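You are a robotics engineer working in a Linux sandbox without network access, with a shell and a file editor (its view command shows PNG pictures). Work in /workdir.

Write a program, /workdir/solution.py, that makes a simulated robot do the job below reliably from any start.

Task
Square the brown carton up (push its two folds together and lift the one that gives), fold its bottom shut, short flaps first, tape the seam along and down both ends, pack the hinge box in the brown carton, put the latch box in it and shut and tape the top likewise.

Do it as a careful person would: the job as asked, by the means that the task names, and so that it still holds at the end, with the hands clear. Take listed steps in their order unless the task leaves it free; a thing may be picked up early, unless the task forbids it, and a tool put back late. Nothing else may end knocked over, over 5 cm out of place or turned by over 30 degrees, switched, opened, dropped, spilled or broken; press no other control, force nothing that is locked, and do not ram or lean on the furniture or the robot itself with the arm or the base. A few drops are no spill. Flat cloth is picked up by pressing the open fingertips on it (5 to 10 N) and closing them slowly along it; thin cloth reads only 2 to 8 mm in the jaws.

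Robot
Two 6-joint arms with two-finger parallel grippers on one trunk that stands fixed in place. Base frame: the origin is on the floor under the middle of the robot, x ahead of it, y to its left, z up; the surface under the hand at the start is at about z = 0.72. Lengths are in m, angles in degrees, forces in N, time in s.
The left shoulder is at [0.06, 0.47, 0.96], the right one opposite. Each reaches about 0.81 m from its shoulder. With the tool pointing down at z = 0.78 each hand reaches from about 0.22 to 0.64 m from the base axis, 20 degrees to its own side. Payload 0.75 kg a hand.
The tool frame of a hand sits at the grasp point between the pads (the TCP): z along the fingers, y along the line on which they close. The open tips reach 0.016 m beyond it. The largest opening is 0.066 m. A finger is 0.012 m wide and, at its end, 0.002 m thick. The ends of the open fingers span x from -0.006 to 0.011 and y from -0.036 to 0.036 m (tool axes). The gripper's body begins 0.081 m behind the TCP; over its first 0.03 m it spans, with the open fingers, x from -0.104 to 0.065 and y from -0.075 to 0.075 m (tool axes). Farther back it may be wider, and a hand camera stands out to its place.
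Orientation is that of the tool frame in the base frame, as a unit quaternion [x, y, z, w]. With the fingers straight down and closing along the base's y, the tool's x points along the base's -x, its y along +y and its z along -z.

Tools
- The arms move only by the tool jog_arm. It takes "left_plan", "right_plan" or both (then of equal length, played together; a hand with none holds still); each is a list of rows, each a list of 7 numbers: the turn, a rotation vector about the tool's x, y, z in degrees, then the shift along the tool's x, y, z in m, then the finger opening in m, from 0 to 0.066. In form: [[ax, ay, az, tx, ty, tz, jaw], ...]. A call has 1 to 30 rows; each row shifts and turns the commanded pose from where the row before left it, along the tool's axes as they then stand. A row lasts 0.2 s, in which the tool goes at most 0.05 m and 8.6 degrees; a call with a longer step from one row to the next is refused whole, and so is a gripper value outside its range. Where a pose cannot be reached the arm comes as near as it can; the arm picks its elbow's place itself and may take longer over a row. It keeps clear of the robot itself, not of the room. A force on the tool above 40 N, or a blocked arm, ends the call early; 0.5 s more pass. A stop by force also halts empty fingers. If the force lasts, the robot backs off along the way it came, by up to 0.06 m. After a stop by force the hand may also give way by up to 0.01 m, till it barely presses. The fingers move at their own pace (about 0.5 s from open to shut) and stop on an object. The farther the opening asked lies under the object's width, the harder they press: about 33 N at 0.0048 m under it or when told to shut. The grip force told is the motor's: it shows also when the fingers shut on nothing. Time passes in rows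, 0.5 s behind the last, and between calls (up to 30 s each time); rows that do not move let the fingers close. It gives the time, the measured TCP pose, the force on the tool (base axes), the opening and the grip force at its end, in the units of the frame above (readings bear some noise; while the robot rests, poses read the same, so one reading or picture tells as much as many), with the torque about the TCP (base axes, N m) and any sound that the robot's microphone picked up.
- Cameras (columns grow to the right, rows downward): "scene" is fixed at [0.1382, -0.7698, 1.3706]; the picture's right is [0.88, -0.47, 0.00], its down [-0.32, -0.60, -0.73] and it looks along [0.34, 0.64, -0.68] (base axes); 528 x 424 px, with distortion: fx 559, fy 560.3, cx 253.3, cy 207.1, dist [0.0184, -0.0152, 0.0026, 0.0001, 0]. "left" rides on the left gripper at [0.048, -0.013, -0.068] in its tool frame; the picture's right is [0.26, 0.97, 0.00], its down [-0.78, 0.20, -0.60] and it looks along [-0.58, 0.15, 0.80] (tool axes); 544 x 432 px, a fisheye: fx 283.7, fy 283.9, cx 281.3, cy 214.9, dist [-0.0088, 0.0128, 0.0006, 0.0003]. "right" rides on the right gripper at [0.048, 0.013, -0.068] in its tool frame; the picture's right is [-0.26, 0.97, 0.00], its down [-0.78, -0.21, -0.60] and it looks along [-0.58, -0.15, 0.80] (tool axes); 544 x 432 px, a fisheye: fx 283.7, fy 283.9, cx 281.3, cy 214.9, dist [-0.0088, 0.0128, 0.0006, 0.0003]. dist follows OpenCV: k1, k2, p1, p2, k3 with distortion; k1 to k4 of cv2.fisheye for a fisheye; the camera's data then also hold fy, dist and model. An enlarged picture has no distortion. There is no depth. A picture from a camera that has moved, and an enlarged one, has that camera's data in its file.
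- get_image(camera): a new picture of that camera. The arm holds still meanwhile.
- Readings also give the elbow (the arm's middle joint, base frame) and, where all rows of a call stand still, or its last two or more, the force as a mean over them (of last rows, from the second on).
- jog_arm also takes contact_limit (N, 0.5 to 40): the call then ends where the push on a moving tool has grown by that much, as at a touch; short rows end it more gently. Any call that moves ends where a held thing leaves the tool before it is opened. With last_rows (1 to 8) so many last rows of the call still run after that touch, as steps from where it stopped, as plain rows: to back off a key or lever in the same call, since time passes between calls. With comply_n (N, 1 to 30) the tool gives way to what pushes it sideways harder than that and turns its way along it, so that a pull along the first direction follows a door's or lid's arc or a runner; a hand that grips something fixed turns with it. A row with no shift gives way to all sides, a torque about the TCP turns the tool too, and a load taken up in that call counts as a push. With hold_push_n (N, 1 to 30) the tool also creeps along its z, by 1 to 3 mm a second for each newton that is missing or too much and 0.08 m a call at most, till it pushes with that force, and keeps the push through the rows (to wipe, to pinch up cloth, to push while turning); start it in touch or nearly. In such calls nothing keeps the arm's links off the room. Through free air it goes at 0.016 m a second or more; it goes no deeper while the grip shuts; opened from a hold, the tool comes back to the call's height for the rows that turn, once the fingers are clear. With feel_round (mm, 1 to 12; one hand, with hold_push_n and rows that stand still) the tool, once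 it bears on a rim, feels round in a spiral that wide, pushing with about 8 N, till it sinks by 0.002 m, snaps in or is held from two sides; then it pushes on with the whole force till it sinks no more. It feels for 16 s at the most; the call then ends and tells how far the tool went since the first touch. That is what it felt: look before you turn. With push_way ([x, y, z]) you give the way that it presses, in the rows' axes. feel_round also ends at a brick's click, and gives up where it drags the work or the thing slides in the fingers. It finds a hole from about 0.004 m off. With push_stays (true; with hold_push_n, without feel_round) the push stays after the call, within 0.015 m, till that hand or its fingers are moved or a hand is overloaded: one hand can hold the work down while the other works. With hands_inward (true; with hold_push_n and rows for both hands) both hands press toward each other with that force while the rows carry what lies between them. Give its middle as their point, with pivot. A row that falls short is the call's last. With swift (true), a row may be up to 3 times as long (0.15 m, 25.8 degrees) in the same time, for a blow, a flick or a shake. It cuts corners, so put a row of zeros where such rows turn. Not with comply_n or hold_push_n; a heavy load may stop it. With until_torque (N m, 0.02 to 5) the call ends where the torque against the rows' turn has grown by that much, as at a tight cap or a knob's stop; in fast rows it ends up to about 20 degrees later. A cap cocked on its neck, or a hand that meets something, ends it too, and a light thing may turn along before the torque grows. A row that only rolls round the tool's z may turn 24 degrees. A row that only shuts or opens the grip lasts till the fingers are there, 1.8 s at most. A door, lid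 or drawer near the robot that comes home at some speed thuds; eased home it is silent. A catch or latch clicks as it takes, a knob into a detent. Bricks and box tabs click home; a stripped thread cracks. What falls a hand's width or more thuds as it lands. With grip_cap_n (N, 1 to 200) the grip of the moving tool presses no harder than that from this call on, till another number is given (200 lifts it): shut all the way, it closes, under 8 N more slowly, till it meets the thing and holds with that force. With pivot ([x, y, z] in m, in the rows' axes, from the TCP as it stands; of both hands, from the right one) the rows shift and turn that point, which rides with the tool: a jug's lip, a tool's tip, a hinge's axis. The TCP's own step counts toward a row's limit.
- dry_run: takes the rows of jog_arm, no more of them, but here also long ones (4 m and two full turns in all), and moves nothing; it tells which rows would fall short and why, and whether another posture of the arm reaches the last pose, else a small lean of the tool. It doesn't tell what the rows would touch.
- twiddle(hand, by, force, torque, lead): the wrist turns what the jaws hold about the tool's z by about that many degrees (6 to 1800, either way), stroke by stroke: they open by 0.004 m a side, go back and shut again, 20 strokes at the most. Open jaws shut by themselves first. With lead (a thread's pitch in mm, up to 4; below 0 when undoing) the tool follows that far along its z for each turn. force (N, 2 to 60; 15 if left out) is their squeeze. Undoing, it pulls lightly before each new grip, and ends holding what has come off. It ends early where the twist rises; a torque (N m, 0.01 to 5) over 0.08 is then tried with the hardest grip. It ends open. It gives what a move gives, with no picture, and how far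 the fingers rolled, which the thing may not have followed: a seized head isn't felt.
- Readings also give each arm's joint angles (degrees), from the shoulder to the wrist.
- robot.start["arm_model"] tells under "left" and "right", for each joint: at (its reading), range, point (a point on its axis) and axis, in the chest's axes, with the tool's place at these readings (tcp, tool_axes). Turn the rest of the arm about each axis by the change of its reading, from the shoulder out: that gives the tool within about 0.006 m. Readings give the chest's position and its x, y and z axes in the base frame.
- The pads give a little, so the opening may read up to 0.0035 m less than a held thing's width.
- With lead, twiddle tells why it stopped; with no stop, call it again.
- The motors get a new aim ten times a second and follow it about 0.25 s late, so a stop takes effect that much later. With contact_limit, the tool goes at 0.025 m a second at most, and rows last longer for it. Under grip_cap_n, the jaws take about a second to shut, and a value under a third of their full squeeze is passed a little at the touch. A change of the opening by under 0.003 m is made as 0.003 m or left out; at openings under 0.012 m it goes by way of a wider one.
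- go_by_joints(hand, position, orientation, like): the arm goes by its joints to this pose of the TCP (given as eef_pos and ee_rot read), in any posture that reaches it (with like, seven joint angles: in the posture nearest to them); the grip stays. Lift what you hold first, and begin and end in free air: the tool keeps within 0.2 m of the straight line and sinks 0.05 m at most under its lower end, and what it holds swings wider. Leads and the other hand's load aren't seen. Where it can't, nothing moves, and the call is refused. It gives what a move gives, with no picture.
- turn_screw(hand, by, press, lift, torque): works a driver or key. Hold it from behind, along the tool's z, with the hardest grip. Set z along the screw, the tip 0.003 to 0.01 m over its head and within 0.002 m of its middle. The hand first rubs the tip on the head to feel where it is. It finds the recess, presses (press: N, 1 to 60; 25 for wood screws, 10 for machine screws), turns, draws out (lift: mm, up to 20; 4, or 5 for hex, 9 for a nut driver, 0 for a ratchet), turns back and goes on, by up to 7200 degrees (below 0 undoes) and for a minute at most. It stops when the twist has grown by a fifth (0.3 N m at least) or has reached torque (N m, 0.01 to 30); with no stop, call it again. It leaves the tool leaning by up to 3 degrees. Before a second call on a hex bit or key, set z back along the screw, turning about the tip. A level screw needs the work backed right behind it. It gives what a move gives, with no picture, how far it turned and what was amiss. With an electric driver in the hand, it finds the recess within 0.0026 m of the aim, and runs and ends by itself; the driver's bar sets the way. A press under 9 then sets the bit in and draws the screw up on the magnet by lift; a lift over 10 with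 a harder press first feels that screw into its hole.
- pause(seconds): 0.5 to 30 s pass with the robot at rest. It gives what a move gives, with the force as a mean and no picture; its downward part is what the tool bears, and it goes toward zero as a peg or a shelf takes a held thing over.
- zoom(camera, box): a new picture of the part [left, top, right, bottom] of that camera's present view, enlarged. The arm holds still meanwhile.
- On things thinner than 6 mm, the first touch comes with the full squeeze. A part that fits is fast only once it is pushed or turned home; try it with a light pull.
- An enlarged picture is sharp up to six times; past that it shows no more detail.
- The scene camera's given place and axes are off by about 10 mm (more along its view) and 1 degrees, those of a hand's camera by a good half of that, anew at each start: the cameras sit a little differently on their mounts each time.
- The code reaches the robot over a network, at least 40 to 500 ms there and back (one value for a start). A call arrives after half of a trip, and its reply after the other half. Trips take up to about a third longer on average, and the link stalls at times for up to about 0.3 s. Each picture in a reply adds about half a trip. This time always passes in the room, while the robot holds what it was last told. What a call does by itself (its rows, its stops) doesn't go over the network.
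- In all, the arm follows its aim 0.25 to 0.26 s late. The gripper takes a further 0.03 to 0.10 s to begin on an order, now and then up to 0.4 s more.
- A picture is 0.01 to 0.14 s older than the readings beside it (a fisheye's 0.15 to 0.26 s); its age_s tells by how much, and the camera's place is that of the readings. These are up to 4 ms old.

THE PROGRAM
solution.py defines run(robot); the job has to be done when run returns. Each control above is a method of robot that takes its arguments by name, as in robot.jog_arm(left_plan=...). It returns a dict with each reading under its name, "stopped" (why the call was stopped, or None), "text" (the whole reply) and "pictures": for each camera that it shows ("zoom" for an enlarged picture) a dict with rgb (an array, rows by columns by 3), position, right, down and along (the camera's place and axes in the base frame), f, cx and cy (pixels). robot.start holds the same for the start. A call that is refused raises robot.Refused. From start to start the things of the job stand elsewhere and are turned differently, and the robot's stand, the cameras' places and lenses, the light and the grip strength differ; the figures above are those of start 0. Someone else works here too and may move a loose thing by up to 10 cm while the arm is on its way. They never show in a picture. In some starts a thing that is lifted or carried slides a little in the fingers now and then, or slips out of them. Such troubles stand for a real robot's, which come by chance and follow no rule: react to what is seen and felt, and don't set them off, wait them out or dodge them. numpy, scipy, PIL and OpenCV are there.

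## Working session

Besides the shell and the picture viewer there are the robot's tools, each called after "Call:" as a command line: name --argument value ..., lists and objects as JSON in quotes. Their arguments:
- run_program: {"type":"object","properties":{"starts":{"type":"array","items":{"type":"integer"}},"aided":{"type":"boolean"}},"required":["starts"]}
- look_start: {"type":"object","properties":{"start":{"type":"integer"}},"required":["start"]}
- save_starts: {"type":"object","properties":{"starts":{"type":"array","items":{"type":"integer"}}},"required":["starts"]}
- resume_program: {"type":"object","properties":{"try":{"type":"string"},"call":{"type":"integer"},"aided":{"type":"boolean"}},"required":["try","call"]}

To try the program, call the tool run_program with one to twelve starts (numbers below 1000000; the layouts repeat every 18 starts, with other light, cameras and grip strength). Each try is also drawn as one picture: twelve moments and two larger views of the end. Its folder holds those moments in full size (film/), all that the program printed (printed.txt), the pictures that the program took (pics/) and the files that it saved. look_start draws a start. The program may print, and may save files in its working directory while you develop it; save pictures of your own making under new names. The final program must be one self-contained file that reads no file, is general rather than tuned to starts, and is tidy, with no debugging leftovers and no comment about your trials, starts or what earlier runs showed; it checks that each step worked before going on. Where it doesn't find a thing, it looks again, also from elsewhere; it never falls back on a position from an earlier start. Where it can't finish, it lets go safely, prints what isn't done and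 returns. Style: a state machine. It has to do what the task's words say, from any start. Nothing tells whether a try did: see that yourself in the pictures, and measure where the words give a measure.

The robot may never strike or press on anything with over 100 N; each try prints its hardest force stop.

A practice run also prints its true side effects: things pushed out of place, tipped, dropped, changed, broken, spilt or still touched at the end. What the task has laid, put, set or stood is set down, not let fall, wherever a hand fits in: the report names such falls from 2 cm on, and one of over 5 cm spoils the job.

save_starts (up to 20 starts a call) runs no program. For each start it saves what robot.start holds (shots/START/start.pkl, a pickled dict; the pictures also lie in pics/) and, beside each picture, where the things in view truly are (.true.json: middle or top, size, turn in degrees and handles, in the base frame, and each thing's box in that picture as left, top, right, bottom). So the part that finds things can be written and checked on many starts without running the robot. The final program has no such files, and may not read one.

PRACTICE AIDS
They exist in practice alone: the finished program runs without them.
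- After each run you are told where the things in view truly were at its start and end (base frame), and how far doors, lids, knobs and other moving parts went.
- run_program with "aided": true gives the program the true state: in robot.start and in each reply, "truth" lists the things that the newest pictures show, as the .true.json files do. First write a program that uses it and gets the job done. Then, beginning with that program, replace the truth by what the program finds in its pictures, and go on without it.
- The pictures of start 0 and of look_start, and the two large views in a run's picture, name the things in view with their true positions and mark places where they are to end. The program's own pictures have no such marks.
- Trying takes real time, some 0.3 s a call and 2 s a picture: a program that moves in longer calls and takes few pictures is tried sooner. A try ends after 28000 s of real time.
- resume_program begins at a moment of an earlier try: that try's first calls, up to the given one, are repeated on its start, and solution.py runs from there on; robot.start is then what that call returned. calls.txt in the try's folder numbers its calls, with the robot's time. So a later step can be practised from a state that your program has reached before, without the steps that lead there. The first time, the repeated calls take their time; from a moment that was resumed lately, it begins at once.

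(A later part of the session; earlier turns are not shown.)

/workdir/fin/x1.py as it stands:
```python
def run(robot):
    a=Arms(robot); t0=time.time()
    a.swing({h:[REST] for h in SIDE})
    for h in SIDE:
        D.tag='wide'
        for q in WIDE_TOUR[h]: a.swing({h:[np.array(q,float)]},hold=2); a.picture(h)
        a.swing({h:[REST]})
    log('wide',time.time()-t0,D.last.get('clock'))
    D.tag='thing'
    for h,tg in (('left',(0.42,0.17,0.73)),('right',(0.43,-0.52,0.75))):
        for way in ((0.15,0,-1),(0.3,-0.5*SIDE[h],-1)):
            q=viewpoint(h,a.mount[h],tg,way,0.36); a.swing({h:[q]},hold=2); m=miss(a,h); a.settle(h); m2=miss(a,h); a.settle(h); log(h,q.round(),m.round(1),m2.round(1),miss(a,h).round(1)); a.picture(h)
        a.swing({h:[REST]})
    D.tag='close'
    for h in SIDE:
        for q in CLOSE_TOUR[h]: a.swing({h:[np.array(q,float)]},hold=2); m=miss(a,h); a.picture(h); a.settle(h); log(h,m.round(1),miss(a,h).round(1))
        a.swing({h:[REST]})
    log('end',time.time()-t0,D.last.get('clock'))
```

```bash
cd /workdir/dev; cat base.py cart.py p1.py
```

```text
import pickle, cv2, json
np.set_printoptions(precision=4, suppress=True, linewidth=160)
_f=open('log.txt','a')
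def print(*a):
    _f.write(' '.join(map(str,a))+'\n'); _f.flush()
def lead(h, q, drag):
    """How far the command must lie from the joint angles q, against sag and friction."""
    F, T = chain(h, q); hand = apply(T, [0, 0, -0.1]); elbow, wrist = F[2][:3, 3], F[4][:3, 3]
    arm = lambda j, k, p: np.cross(p - F[j][:3, 3], [0, 0, -1.0]) @ F[j][:3, k]
    load = np.array([0, 10 * arm(1, 1, hand) + 7 * arm(1, 1, elbow) + 8 * arm(1, 1, wrist), 10 * arm(2, 1, hand) + 5 * arm(2, 1, wrist),
                     -SIDE[h] * 10 * arm(3, 0, hand), 10 * arm(4, 1, hand), 0])
    return drag * ([0.155, 0.45, 0.29, 0.125, 0.25, 0.19] + np.abs(load) * [0, 0.075, 0.027, 0.125, 0, 0]) - load * [0, 0.08, -0.03, 0.2, 0.16, 0]
GIVE = np.array([0.23, 0.42, 0.18, 0.7, 0.3, 3.0])
def give(h, q, force, local=(0, 0, 0.016)):
    """How far the soft joints give way when the tool pushes with that force."""
    F, T = chain(h, q); p = apply(T, local); s = SIDE[h]
    axes = [-s * F[0][:3, 2], F[1][:3, 1], F[2][:3, 1], -s * F[3][:3, 0], F[4][:3, 1], -s * F[5][:3, 0]]
    return GIVE * [np.cross(p - f[:3, 3], force) @ a for f, a in zip(F, axes)]
def at(p, R, local=(0, 0, 0.016)):
    return pose(np.array(p, float) - R @ np.array(local, float), R)
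def shift(T, d): return pose(T[:3, 3] + d, T[:3, :3])
def blend(a, b, t):
    w = Rot.from_matrix(a[:3, :3].T @ b[:3, :3]).as_rotvec()
    return pose(a[:3, 3] + (b[:3, 3] - a[:3, 3]) * t, a[:3, :3] @ Rot.from_rotvec(w * t).as_matrix())
def apart(a, b):
    return np.linalg.norm(b[:3, 3] - a[:3, 3]), np.linalg.norm(rotvec(a[:3, :3].T @ b[:3, :3]))
class Bot:
    def __init__(s, robot, off=None):
        s.robot = robot; s.r = robot.start; s.log = []; s.n = 0
        s.off = {h: np.array(off[h]) if off else np.zeros(6) for h in SIDE}
        s.cmd = {h: shift(s.read(h), [0, 0, 0.0025]) for h in SIDE}
        s.goal = {h: s.q(h) for h in SIDE}
        s.drag = {h: np.zeros(6) for h in SIDE}
        s.jaw = {h: float(np.clip(s.r[h + '_finger_gap'], 0, 0.066)) for h in SIDE}
        s.load = {h: np.zeros(3) for h in SIDE}; s.tool = {h: (0, 0, 0.016) for h in SIDE}
        s.truth = {}; s.note(s.r)
    def restore(s, run, n):
        L = pickle.load(open(f'/workdir/runs/{run}/state.pkl', 'rb'))
        Ln = pickle.loads(pickle.dumps(L[n])); s.cmd, s.goal, s.drag, s.jaw, r = Ln[:5]; s.n = n
        if len(Ln) > 5: s.load, s.tool, s.memo = Ln[5:]
        if 'left_eef_pos' not in s.r: s.r = r
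        s.states = {k: v for k, v in L.items() if k <= n}
    states = {}; memo = {}
    def keep(s):
        s.states[s.n] = pickle.loads(pickle.dumps((s.cmd, s.goal, s.drag, s.jaw, {k: v for k, v in s.r.items() if k not in ('pictures', 'truth')}, s.load, s.tool, s.memo)))
        pickle.dump(s.states, open('state.pkl', 'wb'))
    def note(s, r):
        s.seen = set()
        for t in r.get('truth', []) or []: s.truth[t['name']] = t; s.seen.add(t['name'])
    def call(s, name, **kw):
        r = getattr(s.robot, name)(**kw); s.n += 1
        s.log.append((name, kw, {k: v for k, v in r.items() if k != 'pictures'}, {h: s.cmd[h].copy() for h in SIDE}))
        if 'left_eef_pos' in r: s.r = r
        s.note(r); s.keep()
        for l in r['text'].split('\n'):
            if l.startswith(('heard','right hand','left hand')): print('      ~',s.n,l[:140])
        return r
    def dump(s): pickle.dump(s.log, open('log.pkl', 'wb'))
    def read(s, h): return pose(s.r[h + '_eef_pos'], Rot.from_quat(s.r[h + '_ee_rot']).as_matrix())
    def q(s, h): return ik(h, s.read(h), np.delete(s.r[h + '_joint angles'], 2)) + s.off[h]
    def meas(s, h): return fk(h, s.q(h))
    def aim(s, h): return fk(h, s.goal[h])
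    def force(s, h): return np.array(s.r[h + '_wrist_force'])
    def show(s, tag, hands=('left', 'right')):
        for h in hands:
            M = s.meas(h); C = s.aim(h)
            print(f"[{s.n}] {tag} {h[0]} p{M[:3,3]} d{np.round((M[:3,3]-C[:3,3])*1000,1)} dr{np.round(rotvec(M[:3,:3]@C[:3,:3].T),1)} F{s.force(h)} T{s.r[h+'_ft_torque']} gap {s.r[h+'_finger_gap']} g {s.r[h+'_grasp_force']} q{s.q(h).round(0)}", (s.r['stopped'] or '')[:90])
        extra = [l for l in s.r['text'].split('\n') if not l.startswith(('clock', 'left_', 'right_', 'chest', 'right joints', 'left joints', 'stops so far', 'stopped in'))]
        if extra: print('    ', extra)
    def carton(s, tag=''):
        t = s.truth; o = f'[{s.n}] {tag} '
        g = lambda n: ('%.0f' % t[n]['now'] + ('' if n in s.seen else '?')) if n in t else '-'
        if 'brown carton' in t: c = t['brown carton']; o += f"c{c['centre']}{'' if 'brown carton' in s.seen else '?'} yaw {c['yaw']} tilt {c['tilt']} "
        o += 'wall ' + ' '.join(g('brown carton %s wall' % w) for w in ('left', 'right', 'back'))
        for e in ('bottom', 'top'):
            o += ' | %s LRFB ' % e + ' '.join(g('brown carton %s %s flap' % (w, e)) for w in ('left', 'right', 'front', 'back'))
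        print('    ', o)
    def go(s, left=None, right=None, step=0.03, turn=7.0, jaw=None, hold=0, joints=False, free=False, push=None, **kw):
        """Each hand runs through its list of poses (or joint angles); both lists are played together."""
        paths = {h: ([p] if isinstance(p, np.ndarray) else list(p)) for h, p in (('left', left), ('right', right)) if p is not None}
        for h in push or {}: paths.setdefault(h, [s.goal[h]])
        if jaw:
            for h in jaw: paths.setdefault(h, [s.goal[h]])
            s.jaw.update(jaw)
        seq = {h: [s.goal[h]] for h in paths}
        for i in range(max(len(p) for p in paths.values())):
            way = {}
            for h, p in paths.items():
                a, b = seq[h][-1], p[min(i, len(p) - 1)]
                if b.ndim == 2 and joints: b = ik(h, b)
                if b.ndim == 1: way[h] = lambda t, h=h, a=a, b=b: a + (b - a) * t
                else: way[h] = lambda t, h=h, a=fk(h, a), b=b: ik(h, blend(a, b, t), seq[h][-1])
            k = 1
            for h in way:
                P = [fk(h, way[h](t)) for t in np.linspace(0, 1, 7)]
                d = np.array([apart(a, b) for a, b in zip(P, P[1:])]).max(0) * 6
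                k = max(k, int(np.ceil(max(d[0] / step, d[1] / turn) - 1e-6)))
            for j in range(1, k + 1):
                for h in way: seq[h].append(way[h](j / k))
        for h in seq:
            seq[h] += [seq[h][-1]] * hold
            Q = np.array(seq[h])
            if (Q < LIM[:, 0]).any() or (Q > LIM[:, 1]).any(): print('!! limit', h, Q.min(0).round(), Q.max(0).round())
        m = len(next(iter(seq.values()))) - 1
        load0 = dict(s.load); s.load.update({h: np.array(f, float) for h, f in (push or {}).items()})
        for i in range(0, m, 30):
            plan = {}
            for h, Q in seq.items():
                rows = []
                for j, (a, b) in enumerate(zip(Q[i:i + 30], Q[i + 1:i + 31])):
                    F = load0[h] + (s.load[h] - load0[h]) * min(1, (i + j + 1) / (m - hold))
                    s.drag[h] = np.clip(s.drag[h] + (b - a) / 0.25, -1, 1)
                    C = fk(h, b - s.off[h] + lead(h, b, s.drag[h]) + give(h, b, F, s.tool[h]) + give(h, b, *s.memo.get('carry' + h, ([0, 0, 0], [0, 0, 0]))))
                    d, w = apart(s.cmd[h], C); C = blend(s.cmd[h], C, min(1, 0.049 / max(d, 1e-9), 8.5 / max(w, 1e-9)))
                    D = inv(s.cmd[h]) @ C; s.cmd[h] = C; s.goal[h] = b
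                    rows.append([*map(float, rotvec(D[:3, :3])), *map(float, D[:3, 3]), float(s.jaw[h])])
                plan[h + '_plan'] = rows
            r = s.call('jog_arm', **plan, **kw)
            if r['stopped']:
                for h in seq: s.cmd[h] = s.read(h); s.goal[h] = s.q(h); s.drag[h] = np.zeros(6); s.load[h] = np.zeros(3)
                break
        if 'hold_push_n' in kw or 'comply_n' in kw:
            for h in seq: s.goal[h] = s.q(h); s.cmd[h] = fk(h, s.goal[h] - s.off[h] + lead(h, s.goal[h], s.drag[h]))
        elif free and not r['stopped']:
            for h in seq: s.cmd[h] = blend(s.cmd[h], fk(h, s.q(h) - s.off[h] + lead(h, s.q(h), s.drag[h])), 0.6)
        s.keep()
        return r
    def pic(s, cam, name=None, box=None):
        r = s.call('zoom', camera=cam, box=[int(v) for v in box]) if box is not None else s.call('get_image', camera=cam)
        p = r['pictures']['zoom' if box is not None else cam]
        if name:
            cv2.imwrite(name + '.png', p['rgb'][:, :, ::-1])
            pickle.dump((p, {h: s.q(h) for h in SIDE}, r.get('truth')), open(name + '.pkl', 'wb'))
        return p
OFF0={'left':[0.55,0.76,-0.96,-2.36,1.49,-1.82],'right':[1.22,-0.01,0.62,-3.03,-1.77,-5.37]}
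OFF0={'left':[0.55,0.76,-0.96,-2.36,1.49,-1.82],'right':[1.22,-0.01,0.62,-3.03,-1.77,-5.37]}
def mount(h):
    s = SIDE[h]; u, _, v = np.linalg.svd(np.column_stack([[0.26 * s, 0.97, 0], [-0.78, 0.205 * s, -0.6], [-0.58, 0.15 * s, 0.8]]))
    return pose([0.048, -0.013 * s, -0.068], u @ v)
def view(h, target, R, dist):
    """tool pose with axes R whose camera looks at the target from that far"""
    C = pose([0, 0, 0], R) @ mount(h)
    return pose(np.array(target) - dist * C[:3, 2] - C[:3, 3], R)
A2,B2,HS,HL,FL=0.1115,0.0765,0.042,0.0455,0.076
def cart(b):
    """true carton frame: x to the left wall, y to the back wall, z to the top; origin in the middle"""
    t=b.truth; P=[];Q=[]
    def add(n,k,p):
        if n in b.seen and k in t[n]: P.append(p); Q.append(t[n][k])
    add('brown carton','centre',[0,-B2,0])
    for w,p in (('left',[A2,0]),('right',[-A2,0]),('back',[0,B2]),('front',[0,-B2])):
        add('brown carton %s wall'%w,'centre',p+[0])
        h=HS if w in('left','right') else HL
        add('brown carton %s top flap'%w,'pivot',p+[h]); add('brown carton %s bottom flap'%w,'pivot',p+[-h])
    P=np.array(P,float);Q=np.array(Q,float)
    R=Rot.align_vectors(Q-Q.mean(0),P-P.mean(0))[0].as_matrix()
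    return pose(Q.mean(0)-R@P.mean(0),R)
def csay(b,tag=''):
    T=cart(b); t=b.truth
    g = lambda n: ('%.0f' % t[n]['now'] + ('' if n in b.seen else '?')) if n in t else '-'
    print(f"[{b.n}] {tag} c{T[:3,3].round(3)} head {np.degrees(np.arctan2(T[1,0],T[0,0])):.1f} up{T[2,:3].round(2)} wall {g('brown carton left wall')}",*[' %s %s'%(e[0],' '.join(g('brown carton %s %s flap' % (w, e)) for w in ('left', 'right', 'front', 'back'))) for e in ('bottom','top')],'FL',b.force('left').round(0),'FR',b.force('right').round(0),(b.r['stopped'] or '')[:60])
    return T
def tip(b,h): return apply(b.meas(h),[0,0,0.016])
def squeeze(c,head,phi,tau,s,half,flip=True):
    B=rz(head); a=B[:,0]*s
    d=B@rx(phi)@[0,0,1]; z=-a*np.cos(np.radians(tau))-d*np.sin(np.radians(tau))
    R=aim(z,np.cross(a,d))
    if (R[:,0]@d>0)!=flip: R=R@rz(180)
    return at(np.array(c)+a*half,R,[0.011 if flip else -0.006,0,0.016])
TABLE=0.72; UP=np.array([0,0,1.0])
def flat_true(b):
    t=b.truth['brown carton']; F=pose([*t['centre'][:2],0],rz(t['yaw']+90)); return F@pose([0,-0.075,0])
def yaw_of(T): return np.degrees(np.arctan2(T[1,0],T[0,0]))
def fold(a,m=180): return (a+m/2)%m-m/2
def park(b,name,spot):
    t=b.truth[name]; c=np.array(t['centre']); R=rz(fold(t['yaw']+40)-40)@DOWN
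    b.go(left=[at([*c[:2],0.86],R)],joints=True,jaw={'left':0.066},free=True)
    b.go(left=at([*c[:2],0.727],R),step=0.02); b.go(jaw={'left':0.0},hold=4,grip_cap_n=200)
    print('grip',b.r['left_finger_gap'])
    b.go(left=[at([*c[:2],0.82],R),at([*spot,0.82],DOWN),at([*spot,0.728],DOWN)],step=0.02)
    b.go(jaw={'left':0.066},hold=3); b.go(left=at([*spot,0.86],DOWN)); b.pic('left'); print(b.truth[name])
def drag(b,F,G):
    P=lambda F,z: at(apply(F,[0,-0.02,z]),F[:3,:3]@DOWN)
    b.go(right=P(F,0.85),joints=True,jaw={'right':0.066},free=True)
    b.go(right=P(F,0.745),step=0.02,free=True)
    b.go(right=P(F,0.7275),step=0.005,hold=1); b.show('press',['right'])
    W=[blend(F,G,t) for t in np.linspace(0,1,9)[1:]]
    b.go(right=[P(w,0.7275) for w in W],step=0.01); b.show('dragged',['right'])
    b.go(right=P(G,0.80),step=0.02); b.pic('scene'); F=flat_true(b); print('flat',F[:2,3],yaw_of(F))
    return F
RR=aim([0,0.8,-1],[0,1,0.8]); RL=aim([0,-0.85,-1],[0,1,-0.85])
def square(b,F):
    Q=F[:3,:3]; L=lambda y,z,x=0: at(apply(F,[x,y,z]),Q@RL); R=lambda y,z,x=0: at(apply(F,[x,y,z]),Q@RR)
    loc=lambda h: apply(inv(F),tip(b,h))
    ang=lambda: b.truth['brown carton left wall']['now']
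    say=lambda t: print(b.n,t,loc('right'),loc('left'),b.force('right'),b.force('left'),ang(),apply(inv(F),b.truth['brown carton']['centre']),b.truth['brown carton']['tilt'],b.r['stopped'] or '')
    b.go(left=[L(0.25,0.88),L(0.205,0.78)],right=[R(-0.15,0.85),R(-0.205,0.78)],jaw={'left':0,'right':0},free=True)
    zl,z=0.7228,0.728
    b.go(left=[L(0.2,0.735),L(0.195,zl+.001)],right=[R(-0.2,0.74),R(-0.2,z)],step=0.006,free=True); say('low')
    g=np.array([0,-0.192,z]); gl=np.array([0,0.19,zl])
    for i in range(12):
        e=np.array([0,0,z])-loc('right'); el=np.array([0,0,zl])-loc('left')
        g+=[0.2*e[0],0.004,0.4*e[2]]; gl+=[0.2*el[0],-0.002,0.4*el[2]]
        b.go(right=R(g[1],g[2],g[0]),left=L(gl[1],gl[2],gl[0]),hold=1); say('in')
        if g[1]-loc('right')[1]>0.011: break
    yc=loc('right')[1]+0.1505; y0=g[1]; print('crease',yc)
    arc=lambda t,r: R(yc-r*np.cos(np.radians(t)),0.7225+r*np.sin(np.radians(t)),g[0])
    r0=yc-y0
    b.go(right=[R(g[1],g[2]+0.006,g[0]),arc(14,r0)],step=0.002); say('up')
    b.go(right=[arc(22,0.145),arc(30,0.147),arc(45,0.147)],left=L(0.186,zl),step=0.008); say(45)
    b.go(right=[arc(t,0.148) for t in (55,65,75,85)],step=0.008); say(85)
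    b.go(left=[L(0.21,0.73),L(0.29,0.82)],step=0.015); say('off')
    for ts in ((95,105,115,125),(130,),(134,),(137,)):
        b.go(right=[arc(t,0.148) for t in ts],step=0.008); say(ts)
    b.call('pause',seconds=3)
    b.go(right=[arc(t,0.152) for t in (120,105,90)]+[arc(80,0.19)],step=0.008); say('off')
def tumble_path(C,end,head,lift=0.018):
    """carton poses and flap leads from lying, through the air, to standing on the far end"""
    s=np.sign(C[0,2]); a=unit(np.cross(UP,C[:3,2]*s)*[1,1,0]); h0=np.degrees(np.arctan2(a[1],a[0]))
    c0=C[:2,3]; out=[]
    for th,u,z,bend in [(0,0,0,14),(3,0,lift,12)]+[(t,(t/90)**2*0.6,lift,11) for t in range(10,91,10)]+[(90,0.8,lift,10),(90,1,lift,10),(90,1,0.008,7),(90,1,0.001,0)]:
        R=rz((head-h0)*u)@rot(a,th)@C[:3,:3]; t=np.radians(th)
        out.append((pose([*(c0+(np.array(end)-c0)*u),TABLE+(HL+FL)*np.sin(t)+(B2+0.002)*np.cos(t)+z],R),bend))
    return out
def pinch(psi,roll,u=0.0,s=1,w=1,depth=0.04,bend=0):
    R=aim([np.sin(np.radians(psi))*s*w,0,s*np.cos(np.radians(psi))],[0,roll,0])
    return pose([u*s*w,w*B2,-s*HL],rx(bend*s*w))@at([0,0,-s*(FL-depth)],R)
def branch(h,T,sign):
    q=ik(h,T); return q if sign>0 else wrap(q*[1,1,1,1,-1,1]+[0,0,0,180,0,180])
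def tumble(b,C,end,head):
    s=np.sign(C[0,2]); w=np.sign(C[2,1]); W=tumble_path(C,end,head)
    H=lambda bend: pinch(30,-w,-0.015,s,w,bend=bend)
    T=C@H(14)
    b.go(right=[at([0.30,-0.24,1.0],RR),branch('right',shift(T@pose([0,0,-0.06]),[0,0,0.06]),1)],joints=True,jaw={'right':0.06},free=True); b.show('pre',['right'])
    b.go(right=[shift(T@pose([0,0,-0.055]),[0,0,-0.008]),shift(T,[0,0,-0.004])],step=0.015); csay(b,'in')
    b.go(right=T,jaw={'right':0.0},hold=4); csay(b,'shut'); b.show('shut',['right'])
    for i,j in ((1,3),(3,7),(7,11),(11,13),(13,15)):
        b.go(right=[c@H(bend) for c,bend in W[i:j]],step=0.015 if j<15 else 0.005,turn=4); T=csay(b,i); print('   want',W[j-1][0][:3,3],W[j-1][0][2,:3])
        if i==3: b.pic('scene','v1')
    b.go(jaw={'right':0.03},hold=3); csay(b,'open')
    b.go(right=shift(b.aim('right'),b.aim('right')[:3,:3]@[0,0,-0.04]+[0,-0.01,0.02]),step=0.015); b.pic('scene','v2'); csay(b,'out')

def mouth(C):
    """frame in the middle of the upper short hinges: x along the seam to the left, z up"""
    x=C[:3,0]*np.sign(C[1,0]); return pose(C[:3,3]+[0,0,HS],rz(np.degrees(np.arctan2(x[1],x[0]))))
def short_push(s,a,r,tau,gap=0.0):
    """hand pose (mouth frame) that holds the short flap on side s at angle a"""
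    sa,ca=np.sin(np.radians(a)),np.cos(np.radians(a)); n=np.array([s*ca,0,sa])
    p=np.array([s*A2,0,0])+r*np.array([-s*sa,0,ca])+(0.00175+gap)*n
    R=ry(s*tau)@rz(90-90*s)@aim([0,0,-1],[0,1,0])
    d=R[:,0]@n
    return at(p-n*min(0.0085*d,-0.0085*d),R,[0.0025,0,0.016])
def shorts(b,M):
    tau=lambda a: np.interp(a,[0,90,120,135,170],[45,42,36,27,15]); r=lambda a: np.interp(a,[0,90,120,145],[0.05,0.04,0.038,0.042])
    P=lambda s,a,gap=0: M@short_push(s,a,r(a),tau(a),gap)
    both=lambda A,gap=0,**k: b.go(left=[P(1,a,gap) for a in A],right=[P(-1,a,gap) for a in A],**k)
    b.go(left=[shift(P(1,0,0.03),[0,0,0.07]),P(1,0,0.02)],right=[shift(P(-1,0,0.03),[0,0,0.07]),P(-1,0,0.02)],joints=True,jaw={'left':0,'right':0},free=True); b.show('pre')
    a0=0
    for a in (90,120,140,165):
        both(np.linspace(a0,a,2+int((a-a0)/15)),step=0.008); csay(b,'short %g'%a); a0=a
        print('     ',*[(apply(inv(M)@T,[-0.006,0,0.016])*1000).round(1) for h in SIDE for T in (b.meas(h),b.aim(h))])
    both(np.linspace(a0-15,80,5),step=0.01,hold=0); csay(b,'back')
    b.go(left=shift(b.aim('left'),M[:3,:3]@[0.04,0,0.09]),right=shift(b.aim('right'),M[:3,:3]@[-0.04,0,0.09])); csay(b,'off')
def long_push(s,w,a,r,gap=0.0):
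    """hand on side s holds the long flap on side w at angle a"""
    sa,ca=np.sin(np.radians(a)),np.cos(np.radians(a)); n=np.array([0,w*ca,sa])
    p=np.array([-s*0.003,w*B2,HL-HS])+r*np.array([0,-w*sa,ca])+(0.00175+gap)*n
    R=rx(-w*np.interp(a,[0,90],[30,14]))@ry(s*42)@rz(90-90*s)@aim([0,0,-1],[0,1,0])@rz(70 if s>0 else 0)
    return at(p+n*(0.0085*abs(R[:,0]@n)+0.002*abs(R[:,1]@n)),R,[0.0025,0,0.016])
def longs(b,M,top):
    r=lambda a: np.interp(a,[0,90],[0.062,0.05])
    P=lambda s,a,gap=0: M@long_push(s,-s,a,r(a),gap)
    both=lambda A,gap=0,**k: b.go(left=[P(1,a,gap) for a in A],right=[P(-1,a,gap) for a in A],**k)
    up=lambda s: shift(P(s,-12,0.01),M[:3,:3]@[s*0.08,0,0.05])
    b.go(left=[up(1),P(1,-12,0.01)],right=[up(-1),P(-1,-12,0.01)],joints=True,jaw={'left':0,'right':0},free=True); b.show('pre')
    a0=-12
    for a in top:
        both(np.linspace(a0,a,2+int((a-a0)/15)),step=0.008); csay(b,'long %g'%a); a0=a
        print('     ',*[((apply(inv(M),tip(b,h))-apply(inv(M)@b.aim(h),[0,0,0.016]))*1000).round(1) for h in SIDE])
        if b.r['stopped']: return
    b.pic('scene','v3')
    both(np.linspace(min(a0,90),25,5),step=0.01); csay(b,'back')
    b.go(left=shift(b.aim('left'),M[:3,:3]@[0.06,0,0.05]),right=shift(b.aim('right'),M[:3,:3]@[-0.06,0,0.05])); csay(b,'off')
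```

```bash
cd /workdir/dev; cat p2.py gunlib.py p3.py; for f in x1.py x2.py x3.py x4.py; do echo "#### $f"; cat $f; done
```

```text
def lean(s,tau): return ry(s*tau)@rz(90-90*s)@DOWN
def lag(b,M): return [((apply(inv(M),tip(b,h))-apply(inv(M)@b.aim(h),[0,0,0.016]))*1000).round(1) for h in SIDE]
def spread_push(s,a,r=0.055):
    w=-s; sa,ca=np.sin(np.radians(a)),np.cos(np.radians(a)); n=np.array([0,-w*ca,sa])
    return at(np.array([0,w*B2,HL-HS])+r*np.array([0,w*sa,ca])+0.004*n,lean(s,27)@rz(-20 if s>0 else 0),[0.0025,0,0.016]),-n
def spread(b,M,top):
    P=lambda s,a: M@spread_push(s,a)[0]
    b.go(left=[shift(P(1,-20),[0,0,0.07]),P(1,-20)],right=[shift(P(-1,-20),[0,0,0.07]),P(-1,-20)],joints=True,jaw={'left':0,'right':0},free=True); csay(b,'in')
    A=np.linspace(-10,top,7)
    b.go(left=[P(1,a) for a in A],right=[P(-1,a) for a in A],step=0.01,push={h:M[:3,:3]@spread_push(s,top)[1]*6 for h,s in SIDE.items()}); csay(b,'spread'); print(*lag(b,M))
    b.call('pause',seconds=4); csay(b,'held')
    b.go(**{h:[P(s,top*0.4),shift(P(s,top*0.3),[0,0,0.06])] for h,s in SIDE.items()},push={h:[0,0,0] for h in SIDE},step=0.02); csay(b,'off')
def shorts(b,M):
    tau=lambda a: np.interp(a,[0,90,120,143],[40,32,24,17]); r=lambda a: 0.056
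    P=lambda s,a,gap=0: M@short_push(s,a,r(a),tau(a),gap)
    N=lambda s,a: -M[:3,:3]@[s*np.cos(np.radians(a)),0,np.sin(np.radians(a))]
    both=lambda A,F,**k: b.go(left=[P(1,a) for a in A],right=[P(-1,a) for a in A],push={h:N(s,A[-1])*F for h,s in SIDE.items()},**k)
    b.go(**{h:[shift(P(s,0,0.03),[0,0,0.07]),P(s,0,0.02)] for h,s in SIDE.items()},joints=True,jaw={'left':0,'right':0},free=True); b.show('pre')
    both(np.linspace(0,90,7),6,step=0.01); csay(b,'short 90'); print(*lag(b,M))
    both(np.linspace(100,145,4),13,step=0.008); csay(b,'short 145'); print(*lag(b,M))
    b.call('pause',seconds=5); csay(b,'held'); print(*lag(b,M))
    both(np.linspace(130,75,4),0,step=0.012); csay(b,'back')
    b.go(left=shift(b.aim('left'),M[:3,:3]@[0.04,0,0.09]),right=shift(b.aim('right'),M[:3,:3]@[-0.04,0,0.09])); csay(b,'off')
def longs(b,M,a0):
    r=lambda a: np.interp(a,[0,90],[0.062,0.05])
    P=lambda s,a,gap=0: M@long_push(s,-s,a,r(a),gap)
    N=lambda s,a: -M[:3,:3]@[0,-s*np.cos(np.radians(a)),np.sin(np.radians(a))]
    both=lambda A,F,**k: b.go(left=[P(1,a) for a in A],right=[P(-1,a) for a in A],push={h:N(s,A[-1])*F for h,s in SIDE.items()},**k)
    b.go(**{h:[shift(P(s,a0,0.012),[0,0,0.07]),P(s,a0,0.012)] for h,s in SIDE.items()},joints=True,jaw={'left':0,'right':0},free=True); b.show('pre')
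    for a,F in ((25,5),(60,8),(91,11)):
        both(np.linspace(a0,a,2+int((a-a0)/15))[1:],F,step=0.008); csay(b,'long %g'%a); a0=a; print(*lag(b,M))
        if b.r['stopped']: return
    b.pic('scene','v3'); b.call('pause',seconds=5)
    both(np.linspace(80,35,4),0,step=0.01); csay(b,'back')
    b.go(left=shift(b.aim('left'),M[:3,:3]@[0.06,0,0.05]),right=shift(b.aim('right'),M[:3,:3]@[-0.06,0,0.05])); csay(b,'off')
WALL=A2+0.00175; TALL=0.1705
def flip_poses(K,th,gap=0.0,h0=0.107,lift=None):
    t=np.radians(th); c,s=np.cos(t),abs(np.sin(t))
    z=max(h0*c,-(TALL-0.002-h0)*c)+(B2+0.002)*s+(0.016*min(1,min(abs(th),180-abs(th))/8) if lift is None else lift)
    tau=14*c
    R=K@at([-WALL-gap-0.007*abs(np.sin(np.radians(tau))),0,z],rx(th)@ry(tau)@aim([1,0,0],[0,-1,0]),[0.0025,0,0.016])
    L=K@at([WALL+gap+0.005,0,z],rx(30)@lean(1,48),[0.0025,0,0.016])
    return L,R
def flip(b,M):
    K=pose([*M[:2,3],TABLE],M[:3,:3]); x=K[:3,0]
    L,R=flip_poses(K,0,0.025)
    b.go(left=[shift(L,[0,0,0.12]),L],right=[shift(R,[0,0,0.14]),R],joints=True,jaw={'left':0,'right':0.066},free=True); b.show('pre')
    L,R=flip_poses(K,0,0.002); b.go(left=L,right=R,step=0.008,free=True)
    L,R=flip_poses(K,0); b.go(left=[L]*3,right=[R]*3,push={'left':-12*x,'right':12*x}); csay(b,'squeezed'); print(*lag(b,M))
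    for A in ((-1,-8,-20,-35,-50),(-65,-80,-90),(-100,-115,-130),(-145,-160,-172),(-180,)):
        P=[flip_poses(K,a,lift=0.012 if a==-1 else None) for a in A]
        b.go(left=[p[0] for p in P],right=[p[1] for p in P],step=0.012,turn=5); T=csay(b,A[-1]); print(*lag(b,M),np.degrees(np.arctan2(T[:3,2]@K[:3,1],-T[2,2])).round(1))
        if A[-1]==-90: b.pic('scene','v2')
    L,R=flip_poses(K,-180,0.03); b.go(left=[flip_poses(K,-180)[0]]*2+[L],right=[flip_poses(K,-180)[1]]*2+[R],push={'left':[0,0,0],'right':[0,0,0]},step=0.01); csay(b,'free')
    b.go(left=shift(L,[0,0,0.18]),right=shift(R,[0,0,0.18]))
ROLLER=np.array([0.1415,-0.0505,0.0]); UP=np.array([0,0,1.0])
def gun_at(p,t,g):
    t=unit(t); c,s=np.cos(np.radians(g)),np.sin(np.radians(g))
    x=-c*UP-s*t; y=-c*t+s*UP
    return at(p,np.column_stack([x,y,np.cross(x,y)]),ROLLER)
HG=at([-0.030,-0.017,-0.010], ry(-45)@DOWN@rz(180))
def gunsay(b,tag,H=HG):
    t=b.truth.get('red tape gun'); E=b.meas('right')@inv(H)
    print(b.n,tag,'roller',apply(E,ROLLER),'err mm c',np.round((t['centre']-E[:3,3])*1000),'h',np.round((t['handles'][0]-apply(E,[-0.093,-0.017,0]))*1000),'gap',b.r['right_finger_gap'],'F',b.force('right'),b.r['right_ft_torque'],b.r['stopped'] or '',[l for l in b.r['text'].split('\n') if not l.startswith(('clock', 'left_', 'right_', 'chest', 'right joints', 'left joints', 'stops so far', 'stopped in'))] or '')
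E_=0.12525
def gun_true(b):
    t=b.truth['red tape gun']; return pose(t['centre'],rz(t['yaw']))
def take_gun(b,G):
    T=G@HG; pre=G@shift(HG,[-0.02,0,0.06])
    b.go(right=[shift(pre,[0,0,0.10])],joints=True,jaw={'right':0.06},free=True); b.show('pre',['right'])
    b.go(right=[pre,G@shift(HG,[-0.012,0,0.012]),T],step=0.015); b.show('at',['right'])
    b.go(jaw={'right':0.0},hold=4); b.show('shut',['right'])
    b.memo['carryright']=([0,0,4.5],apply(inv(HG),[0.02,0,0]))
    b.go(right=shift(T,[0,0,0.02]),step=0.005)
    b.go(right=shift(T,[0,0,0.15]),step=0.015); b.show('up',['right'])
def roller(M,x,z,g,y=0): return M@gun_at([x,y,z],[1,0,0],g)@HG
def hold_pose(x,z,tau=42): return at([x,0,z+0.0085*np.sin(np.radians(tau))],lean(1,tau),[0.0025,0,0.016])

HV=at([-0.045,-0.017,-0.012],DOWN)
def slide_gun(b,G,G2):
    b.go(right=shift(G@HV,[0,0,0.16]),joints=True,jaw={'right':0.06},free=True); b.show('pre',['right'])
    b.go(right=G@HV,step=0.02); b.go(jaw={'right':0.0},hold=4); b.show('shut',['right'])
    b.go(right=[shift(G@HV,[0,0,0.002]),shift(G2@HV,[0,0,0.002]),G2@HV],step=0.008)
    b.go(jaw={'right':0.06},hold=3); b.go(right=shift(G2@HV,[0,0,0.16])); b.pic('right','v0'); print(b.truth['red tape gun'])
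def zoomat(b,name,p,half=70):
    if 'cam' not in b.memo: b.memo['cam']={k:v for k,v in b.pic('scene').items() if k!='rgb'}
    u=Cam(b.memo['cam']).pix(p)
    u=np.clip(u,[half,half*0.8],[528-half,424-half*0.8]); b.pic('scene',name,box=[u[0]-half,u[1]-half*0.8,u[0]+half,u[1]+half*0.8])
def rsay(b,M,tag):
    t=b.truth.get('red tape gun'); E=b.meas('right')@inv(HG); W=b.aim('right')@inv(HG)
    print(b.n,tag,'roller',(apply(inv(M)@E,ROLLER)*1000).round(1),'want',(apply(inv(M)@W,ROLLER)*1000).round(1),'err c',np.round((t['centre']-E[:3,3])*1000@M[:3,:3]),'h',np.round((t['handles'][0]-apply(E,[-0.093,-0.017,0]))*1000@M[:3,:3]),'gap',b.r['right_finger_gap'],'T',(np.array(b.r['right_ft_torque'])@M[:3,:3]).round(2),'c',(apply(inv(M),cart(b)[:3,3])*1000).round(),b.r['stopped'] or '')
def roll(b,M,pts,F,**k):
    b.tool['right']=apply(inv(HG),ROLLER)
    b.go(right=[roller(M,*p) for p in pts],push={'right':M[:3,:3]@np.array(F,float)},**{'step':0.006,'turn':4,**k})
def side_pose(x,y,z,tau=41): return at([x,y,z+0.0085*np.sin(np.radians(tau))],rx(tau)@ry(18)@rz(-90)@DOWN,[0.0025,0,0.016])
def hzoom(b,h,name,p,half=60):
    c=Cam(dict(f=283.7,fy=283.9,cx=281.3,cy=214.9,model='fisheye',dist=[-0.0088,0.0128,0.0006,0.0003],position=[0,0,0],right=[1,0,0],down=[0,1,0],along=[0,0,1]),b.meas(h)@mount(h))
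    u=np.clip(c.pix(p),[half,half*0.8],[544-half,432-half*0.8]); b.pic(h,name,box=[u[0]-half,u[1]-half*0.8,u[0]+half,u[1]+half*0.8])
def drop_gun(b,G):
    T=G@HG
    b.go(right=[shift(T,[0,0,0.15])],joints=True,step=0.025); b.go(right=shift(T,[0,0,0.015]),step=0.015); b.go(right=T,step=0.004)
    b.memo['carryright']=([0,0,0],[0,0,0]); b.go(right=[T,T]); b.go(jaw={'right':0.06},hold=3)
    b.go(right=[G@shift(HG,[-0.012,0,0.012]),G@shift(HG,[-0.02,0,0.06]),G@shift(HG,[-0.02,0,0.16])],step=0.02); b.pic('right'); print(b.truth['red tape gun'])
def clamp_pose(s,gap,z=-0.022,tau=30):
    return at([s*(WALL+gap+0.002),0,z],lean(s,tau)@rz(90*s),[0.0025,0,0.016])
def shove(b,M,M2,F=13,lift=0.006):
    P=lambda M,s,gap=0,up=0: shift(M@clamp_pose(s,gap),[0,0,up])
    b.tool={h:(0,0,0.016) for h in SIDE}
    b.go(**{h:[P(M,s,0.04,0.11),P(M,s,0.02)] for h,s in SIDE.items()},joints=True,jaw={'left':0,'right':0},free=True)
    b.go(**{h:[P(M,s,0.001)] for h,s in SIDE.items()},step=0.008,free=True)
    b.go(**{h:[P(M,s)]*3 for h,s in SIDE.items()},push={h:-s*F*M[:3,0] for h,s in SIDE.items()}); csay(b,'squeezed'); print(*lag(b,M))
    W=[blend(M,M2,t) for t in np.linspace(0,1,7)]
    b.go(**{h:[P(M,s,0,lift)] for h,s in SIDE.items()},step=0.004)
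    b.go(**{h:[P(w,s,0,lift) for w in W[1:]] for h,s in SIDE.items()},step=0.014,turn=4,push={h:-s*F*M2[:3,0] for h,s in SIDE.items()}); csay(b,'moved'); print(*lag(b,M2))
    b.go(**{h:[P(M2,s)] for h,s in SIDE.items()},step=0.004)
    b.go(**{h:[P(M2,s)]*2+[P(M2,s,0.02)] for h,s in SIDE.items()},step=0.01,push={h:[0,0,0] for h in SIDE})
    b.go(**{h:[P(M2,s,0.04,0.11)] for h,s in SIDE.items()}); b.pic('left'); return mouth(csay(b,'off'))
def flip_poses(K,th,gap=0.0,h0=0.107,lift=None):
    t=np.radians(th); c,s=np.cos(t),abs(np.sin(t))
    z=max(h0*c,-(TALL-0.002-h0)*c)+(B2+0.002)*s+(0.016*min(1,min(abs(th),180-abs(th))/8) if lift is None else lift)
    tau=14*c
    R=K@at([-WALL-gap-0.007*abs(np.sin(np.radians(tau))),0,z],rx(th)@ry(tau)@aim([1,0,0],[0,-1,0]),[0.0025,0,0.016])
    L=K@at([WALL+gap+0.005,0,z],lean(1,46),[0.0025,0,0.016])
    return L,R
def long_push(s,w,a,r,gap=0.0):
    sa,ca=np.sin(np.radians(a)),np.cos(np.radians(a)); n=np.array([0,w*ca,sa])
    p=np.array([-s*0.003,w*B2,HL-HS])+r*np.array([0,-w*sa,ca])+(0.00175+gap)*n
    R=rx(-w*8)@lean(s,35)
    return at(p+n*(0.0085*abs(R[:,0]@n)+0.002*abs(R[:,1]@n)),R,[0.0025,0,0.016])
def spread_push(s,a,r=0.055):
    w=-s; sa,ca=np.sin(np.radians(a)),np.cos(np.radians(a)); n=np.array([0,-w*ca,sa])
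    return at(np.array([0,w*B2,HL-HS])+r*np.array([0,w*sa,ca])+0.005*n,lean(s,30),[0.0025,0,0.016]),-n

def pack(b,M,name,z,off):
    b.pic('left'); t=b.truth[name]; B=pose([*t['centre'][:2],TABLE],rz(fold(t['yaw'])))
    H=at([off,0,t['size'][2]-0.017],ry(-14)@DOWN,[0.0025,0,0.016]); up=lambda T,d: shift(T,[0,0,d])
    b.go(left=[up(B@H,0.22),up(B@H,0.08)],joints=True,jaw={'left':0.066},free=True)
    b.go(left=B@H,step=0.02); b.go(jaw={'left':0.0},hold=4); b.show('grip',['left'])
    G=pose([*M[:2,3],z],M[:3,:3]@rz(-90))@pose([0.005,0,0])
    b.go(left=[up(B@H,0.18),shift(G@H,[0,0,0.90-z])],step=0.025,hold=2); b.pic('left'); b.show('over',['left']); print(b.truth[name])
    b.go(left=up(G@H,0.02),step=0.015); b.show('in',['left']); b.go(left=up(G@H,0.0),step=0.005); b.show('down',['left']); print(b.truth[name]); csay(b,'down'); b.pic('scene','v%d'%b.n)
    b.go(jaw={'left':0.062},hold=3); b.go(left=shift(G@H,[0,0,0.92-z]),step=0.02); b.pic('left','v%d'%b.n); print(b.truth[name]); return mouth(csay(b,'packed'))
def tape(b,M,G,dy=0.004):
    b.tool['left']=(0,0,0.016)
    b.go(left=[M@hold_pose(0.06,0.14),M@hold_pose(0.02,0.075)],joints=True,jaw={'left':0.066},free=True)
    b.go(left=M@hold_pose(0.02,0.007),step=0.01,push={'left':[0,0,-14]}); M=mouth(csay(b,'hold')); print(lag(b,M))
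    take_gun(b,G); M=M@pose([0,dy,0])
    b.go(right=[roller(M,-E_-0.06,0.03,-30)],joints=True,step=0.02); b.show('near',['right'])
    def seq(L):
        for p,F in L: roll(b,M,p if isinstance(p,list) else [p],F); rsay(b,M,p[-1] if isinstance(p,list) else p)
    seq([([(-E_-0.02,-0.035,-38),(-E_-0.002,-0.035,-38)],[0,0,0]),((-E_,-0.035,-38),[7,0,0]),((-E_,-0.008,-38),[7.5,0,0]),([(-E_-0.001,0.004,-34),(-0.121,0.016,-28),(-0.112,0.020,-22),(-0.103,0.019,-18)],[0,0,0]),((-0.102,0.017,-18),[0,0,-6]),((-0.055,0.017,-3),[1,0,-6])])
    b.go(left=[M@hold_pose(0.02,0.015),M@hold_pose(0.03,0.05)],push={'left':[0,0,0]},step=0.008); csay(b,'off')
    b.go(left=M@side_pose(0.04,-0.056,0.04),jaw={'left':0},joints=True,free=True)
    b.go(left=M@side_pose(0.04,-0.056,0.007),step=0.008,push={'left':[0,0,-12]}); csay(b,'side'); print(lag(b,M))
    seq([([(-0.01,0.017,8)],[1,0,-6]),([(0.03,0.017,18)],[1,0,-6]),([(0.07,0.017,27)],[1,0,-6]),([(0.102,0.017,34)],[1,0,-6]),([(0.113,0.019,40),(0.123,0.014,46),(E_+0.003,0.002,52),(E_+0.001,-0.010,52)],[0,0,0]),((E_,-0.011,52),[-7,0,0]),((E_,-0.035,52),[-7.5,0,0])])
    seq([([(E_,-0.035,52),(E_+0.015,-0.035,48)],[0,0,0]),([(E_+0.035,0.0,30),(E_+0.035,0.05,10),(E_+0.03,0.11,0)],[0,0,0])])
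    b.go(left=[b.aim('left')]*2+[shift(b.aim('left'),[0.02,0.05,0.08])],push={'left':[0,0,0]})
    drop_gun(b,G); b.pic('scene','v%d'%b.n); return mouth(csay(b,'taped'))
def turn_poses(K,th,axis,ends,gap=0.0,lift=0.0):
    P=(np.array([[0,y,z] for y in (-0.078,0.078) for z in ends])-[0,*axis])@rx(th).T
    z=lift-P[:,2].min(); tau=14*np.cos(np.radians(th))
    R=K@at([-WALL-gap-0.007*abs(np.sin(np.radians(tau))),0,z],rx(th)@ry(tau)@aim([1,0,0],[0,-1,0]),[0.0025,0,0.016])
    L=K@at([WALL+gap+0.002,0,z],lean(1,42)@rz(90),[0.0025,0,0.016])
    return L,R
def turn_over(b,K0,K1,a0,a1,axis,ends,F=12):
    x=K0[:3,0]; b.tool={h:(0,0,0.016) for h in SIDE}
    L,R=turn_poses(K0,a0,axis,ends,0.025)
    b.go(left=[shift(L,[0,0,0.14]),L],right=[shift(R,[0,0,0.16]),R],joints=True,jaw={'left':0,'right':0.066},free=True); b.show('pre')
    L,R=turn_poses(K0,a0,axis,ends,0.002); b.go(left=L,right=R,step=0.008,free=True)
    L,R=turn_poses(K0,a0,axis,ends); b.go(left=[L]*3,right=[R]*3,push={'left':-F*x,'right':F*x}); csay(b,'squeezed'); print(*lag(b,K0))
    U=np.linspace(0,1,int(abs(a1-a0)/10)+1)
    W=[(0,0.012)]+[(u,0.016) for u in U[1:-1]]+[(1,0.012),(1,0.0)]
    for i in range(0,len(W),3):
        P=[turn_poses(blend(K0,K1,u),a0+(a1-a0)*u,axis,ends,0,l) for u,l in W[i:i+3]]
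        b.go(left=[p[0] for p in P],right=[p[1] for p in P],step=0.012,turn=5); T=csay(b,W[i:i+3][-1]); print(*lag(b,K0))
    A,B=turn_poses(K1,a1,axis,ends),turn_poses(K1,a1,axis,ends,0.03)
    b.go(left=[A[0]]*2+[B[0]],right=[A[1]]*2+[B[1]],push={'left':[0,0,0],'right':[0,0,0]},step=0.01); csay(b,'free')
    b.go(left=shift(B[0],[0,0,0.16]),right=shift(B[1],[0,0,0.16]))
#### x1.py
def run(robot):
    b=Bot(robot,OFF0); b.restore('033_start0',40); b.pic('scene'); C=csay(b,'start')
    b.go(right=shift(b.aim('right'),[0,-0.1,0.1]),left=shift(b.aim('left'),[0,0,0.1]))
    K0=pose([*C[:2,3],TABLE],mouth(C)[:3,:3]); K1=pose([0.35+0.017,0.02,TABLE],rz(90))
    turn_over(b,K0,K1,-90,0,(-0.017,0),(-0.1215,0.1215)); b.pic('scene','v1'); M=mouth(csay(b,'end'))
    spread(b,M,50);  b.pic('scene'); M=mouth(csay(b,'end')); shorts(b,M);  b.pic('scene'); M=mouth(csay(b,'end')); longs(b,M,-26)
#### x2.py
from geo import *
for f in ('p1.py','p2.py','gunlib.py','p3.py'): exec(open(f).read())
f,bd=handpts(0.06); HP=np.vstack([f,bd])
def panels(al,ash=0):
    o=[]
    for w in (1,-1):
        o.append((pose([0,w*B2,-HS]),np.array([A2,0.002,HL])))
        o.append((pose([0,w*B2,HL-HS],rx(w*al))@pose([0,0,FL/2]),np.array([A2,0.002,FL/2])))
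        o.append((pose([w*A2,0,-HS]),np.array([0.002,B2,HS])))
        o.append((pose([w*A2,0,0],ry(-w*ash))@pose([0,0,FL/2]),np.array([0.002,B2,FL/2])))
    return o
for al in (0,-15,-25,-40):
  best=[]
  for tilt in range(0,31,5):
    for sh in np.arange(-0.03,0.021,0.005):
        R=rz(-90)@ry(-tilt)@DOWN
        c=min(sdbox(apply(at([0,sh,0.7275+0.012-0.811+dz],R),HP),*p) for p in panels(al) for dz in (0,0.02,0.04,0.07))
        best.append((round(c,4),tilt,round(sh,3)))
  print(al,sorted(best)[::-1][:6])
#### x3.py
from geo import *
for f in ('p1.py','p2.py','gunlib.py','p3.py'): exec(open(f).read())
def lp(s,w,a,r,lam,tau,ro,gap=0.0):
    sa,ca=np.sin(np.radians(a)),np.cos(np.radians(a)); n=np.array([0,w*ca,sa])
    p=np.array([-s*0.003,w*B2,HL-HS])+r*np.array([0,-w*sa,ca])+(0.00175+gap)*n
    R=rx(-w*lam)@lean(s,tau)@rz(ro)
    return at(p+n*(0.0085*abs(R[:,0]@n)+0.002*abs(R[:,1]@n)),R,[0.0025,0,0.016])
for h,s in SIDE.items():
  for lam,tau,ro in itertools.product((0,8,16),(30,38),(0,90,180,270)):
    o=[]
    for z in (0.8835,0.811):
        M=pose([0.35,0.02,z],rz(90)); Ts=[M@lp(s,-s,a,0.058,lam,tau,ro) for a in range(-45,92,15)]; Q=track(h,Ts,1)
        if Q is not None and np.minimum(Q-LIM[:,0],LIM[:,1]-Q).min()>15: o.append(rate(h,Ts,Q,0))
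    if len(o)==2: print(h,lam,tau,ro,o[0][-62:],'|',o[1])
#### x4.py
from geo import *
L=pickle.load(open(f'../runs/049_start0/state.pkl','rb'))
for n in (121,123,125,126,127,129):
    cmd,goal,drag,jaw,r=L[n][:5]
    print(n,r['right_joint angles'],goal['right'].round(),r['right_eef_pos'],cmd['right'][:3,3],r['right_elbow'],r['left_elbow'],r['left_eef_pos'],r['right_wrist_force'])
print(L[127][4]['text'][-900:])
```

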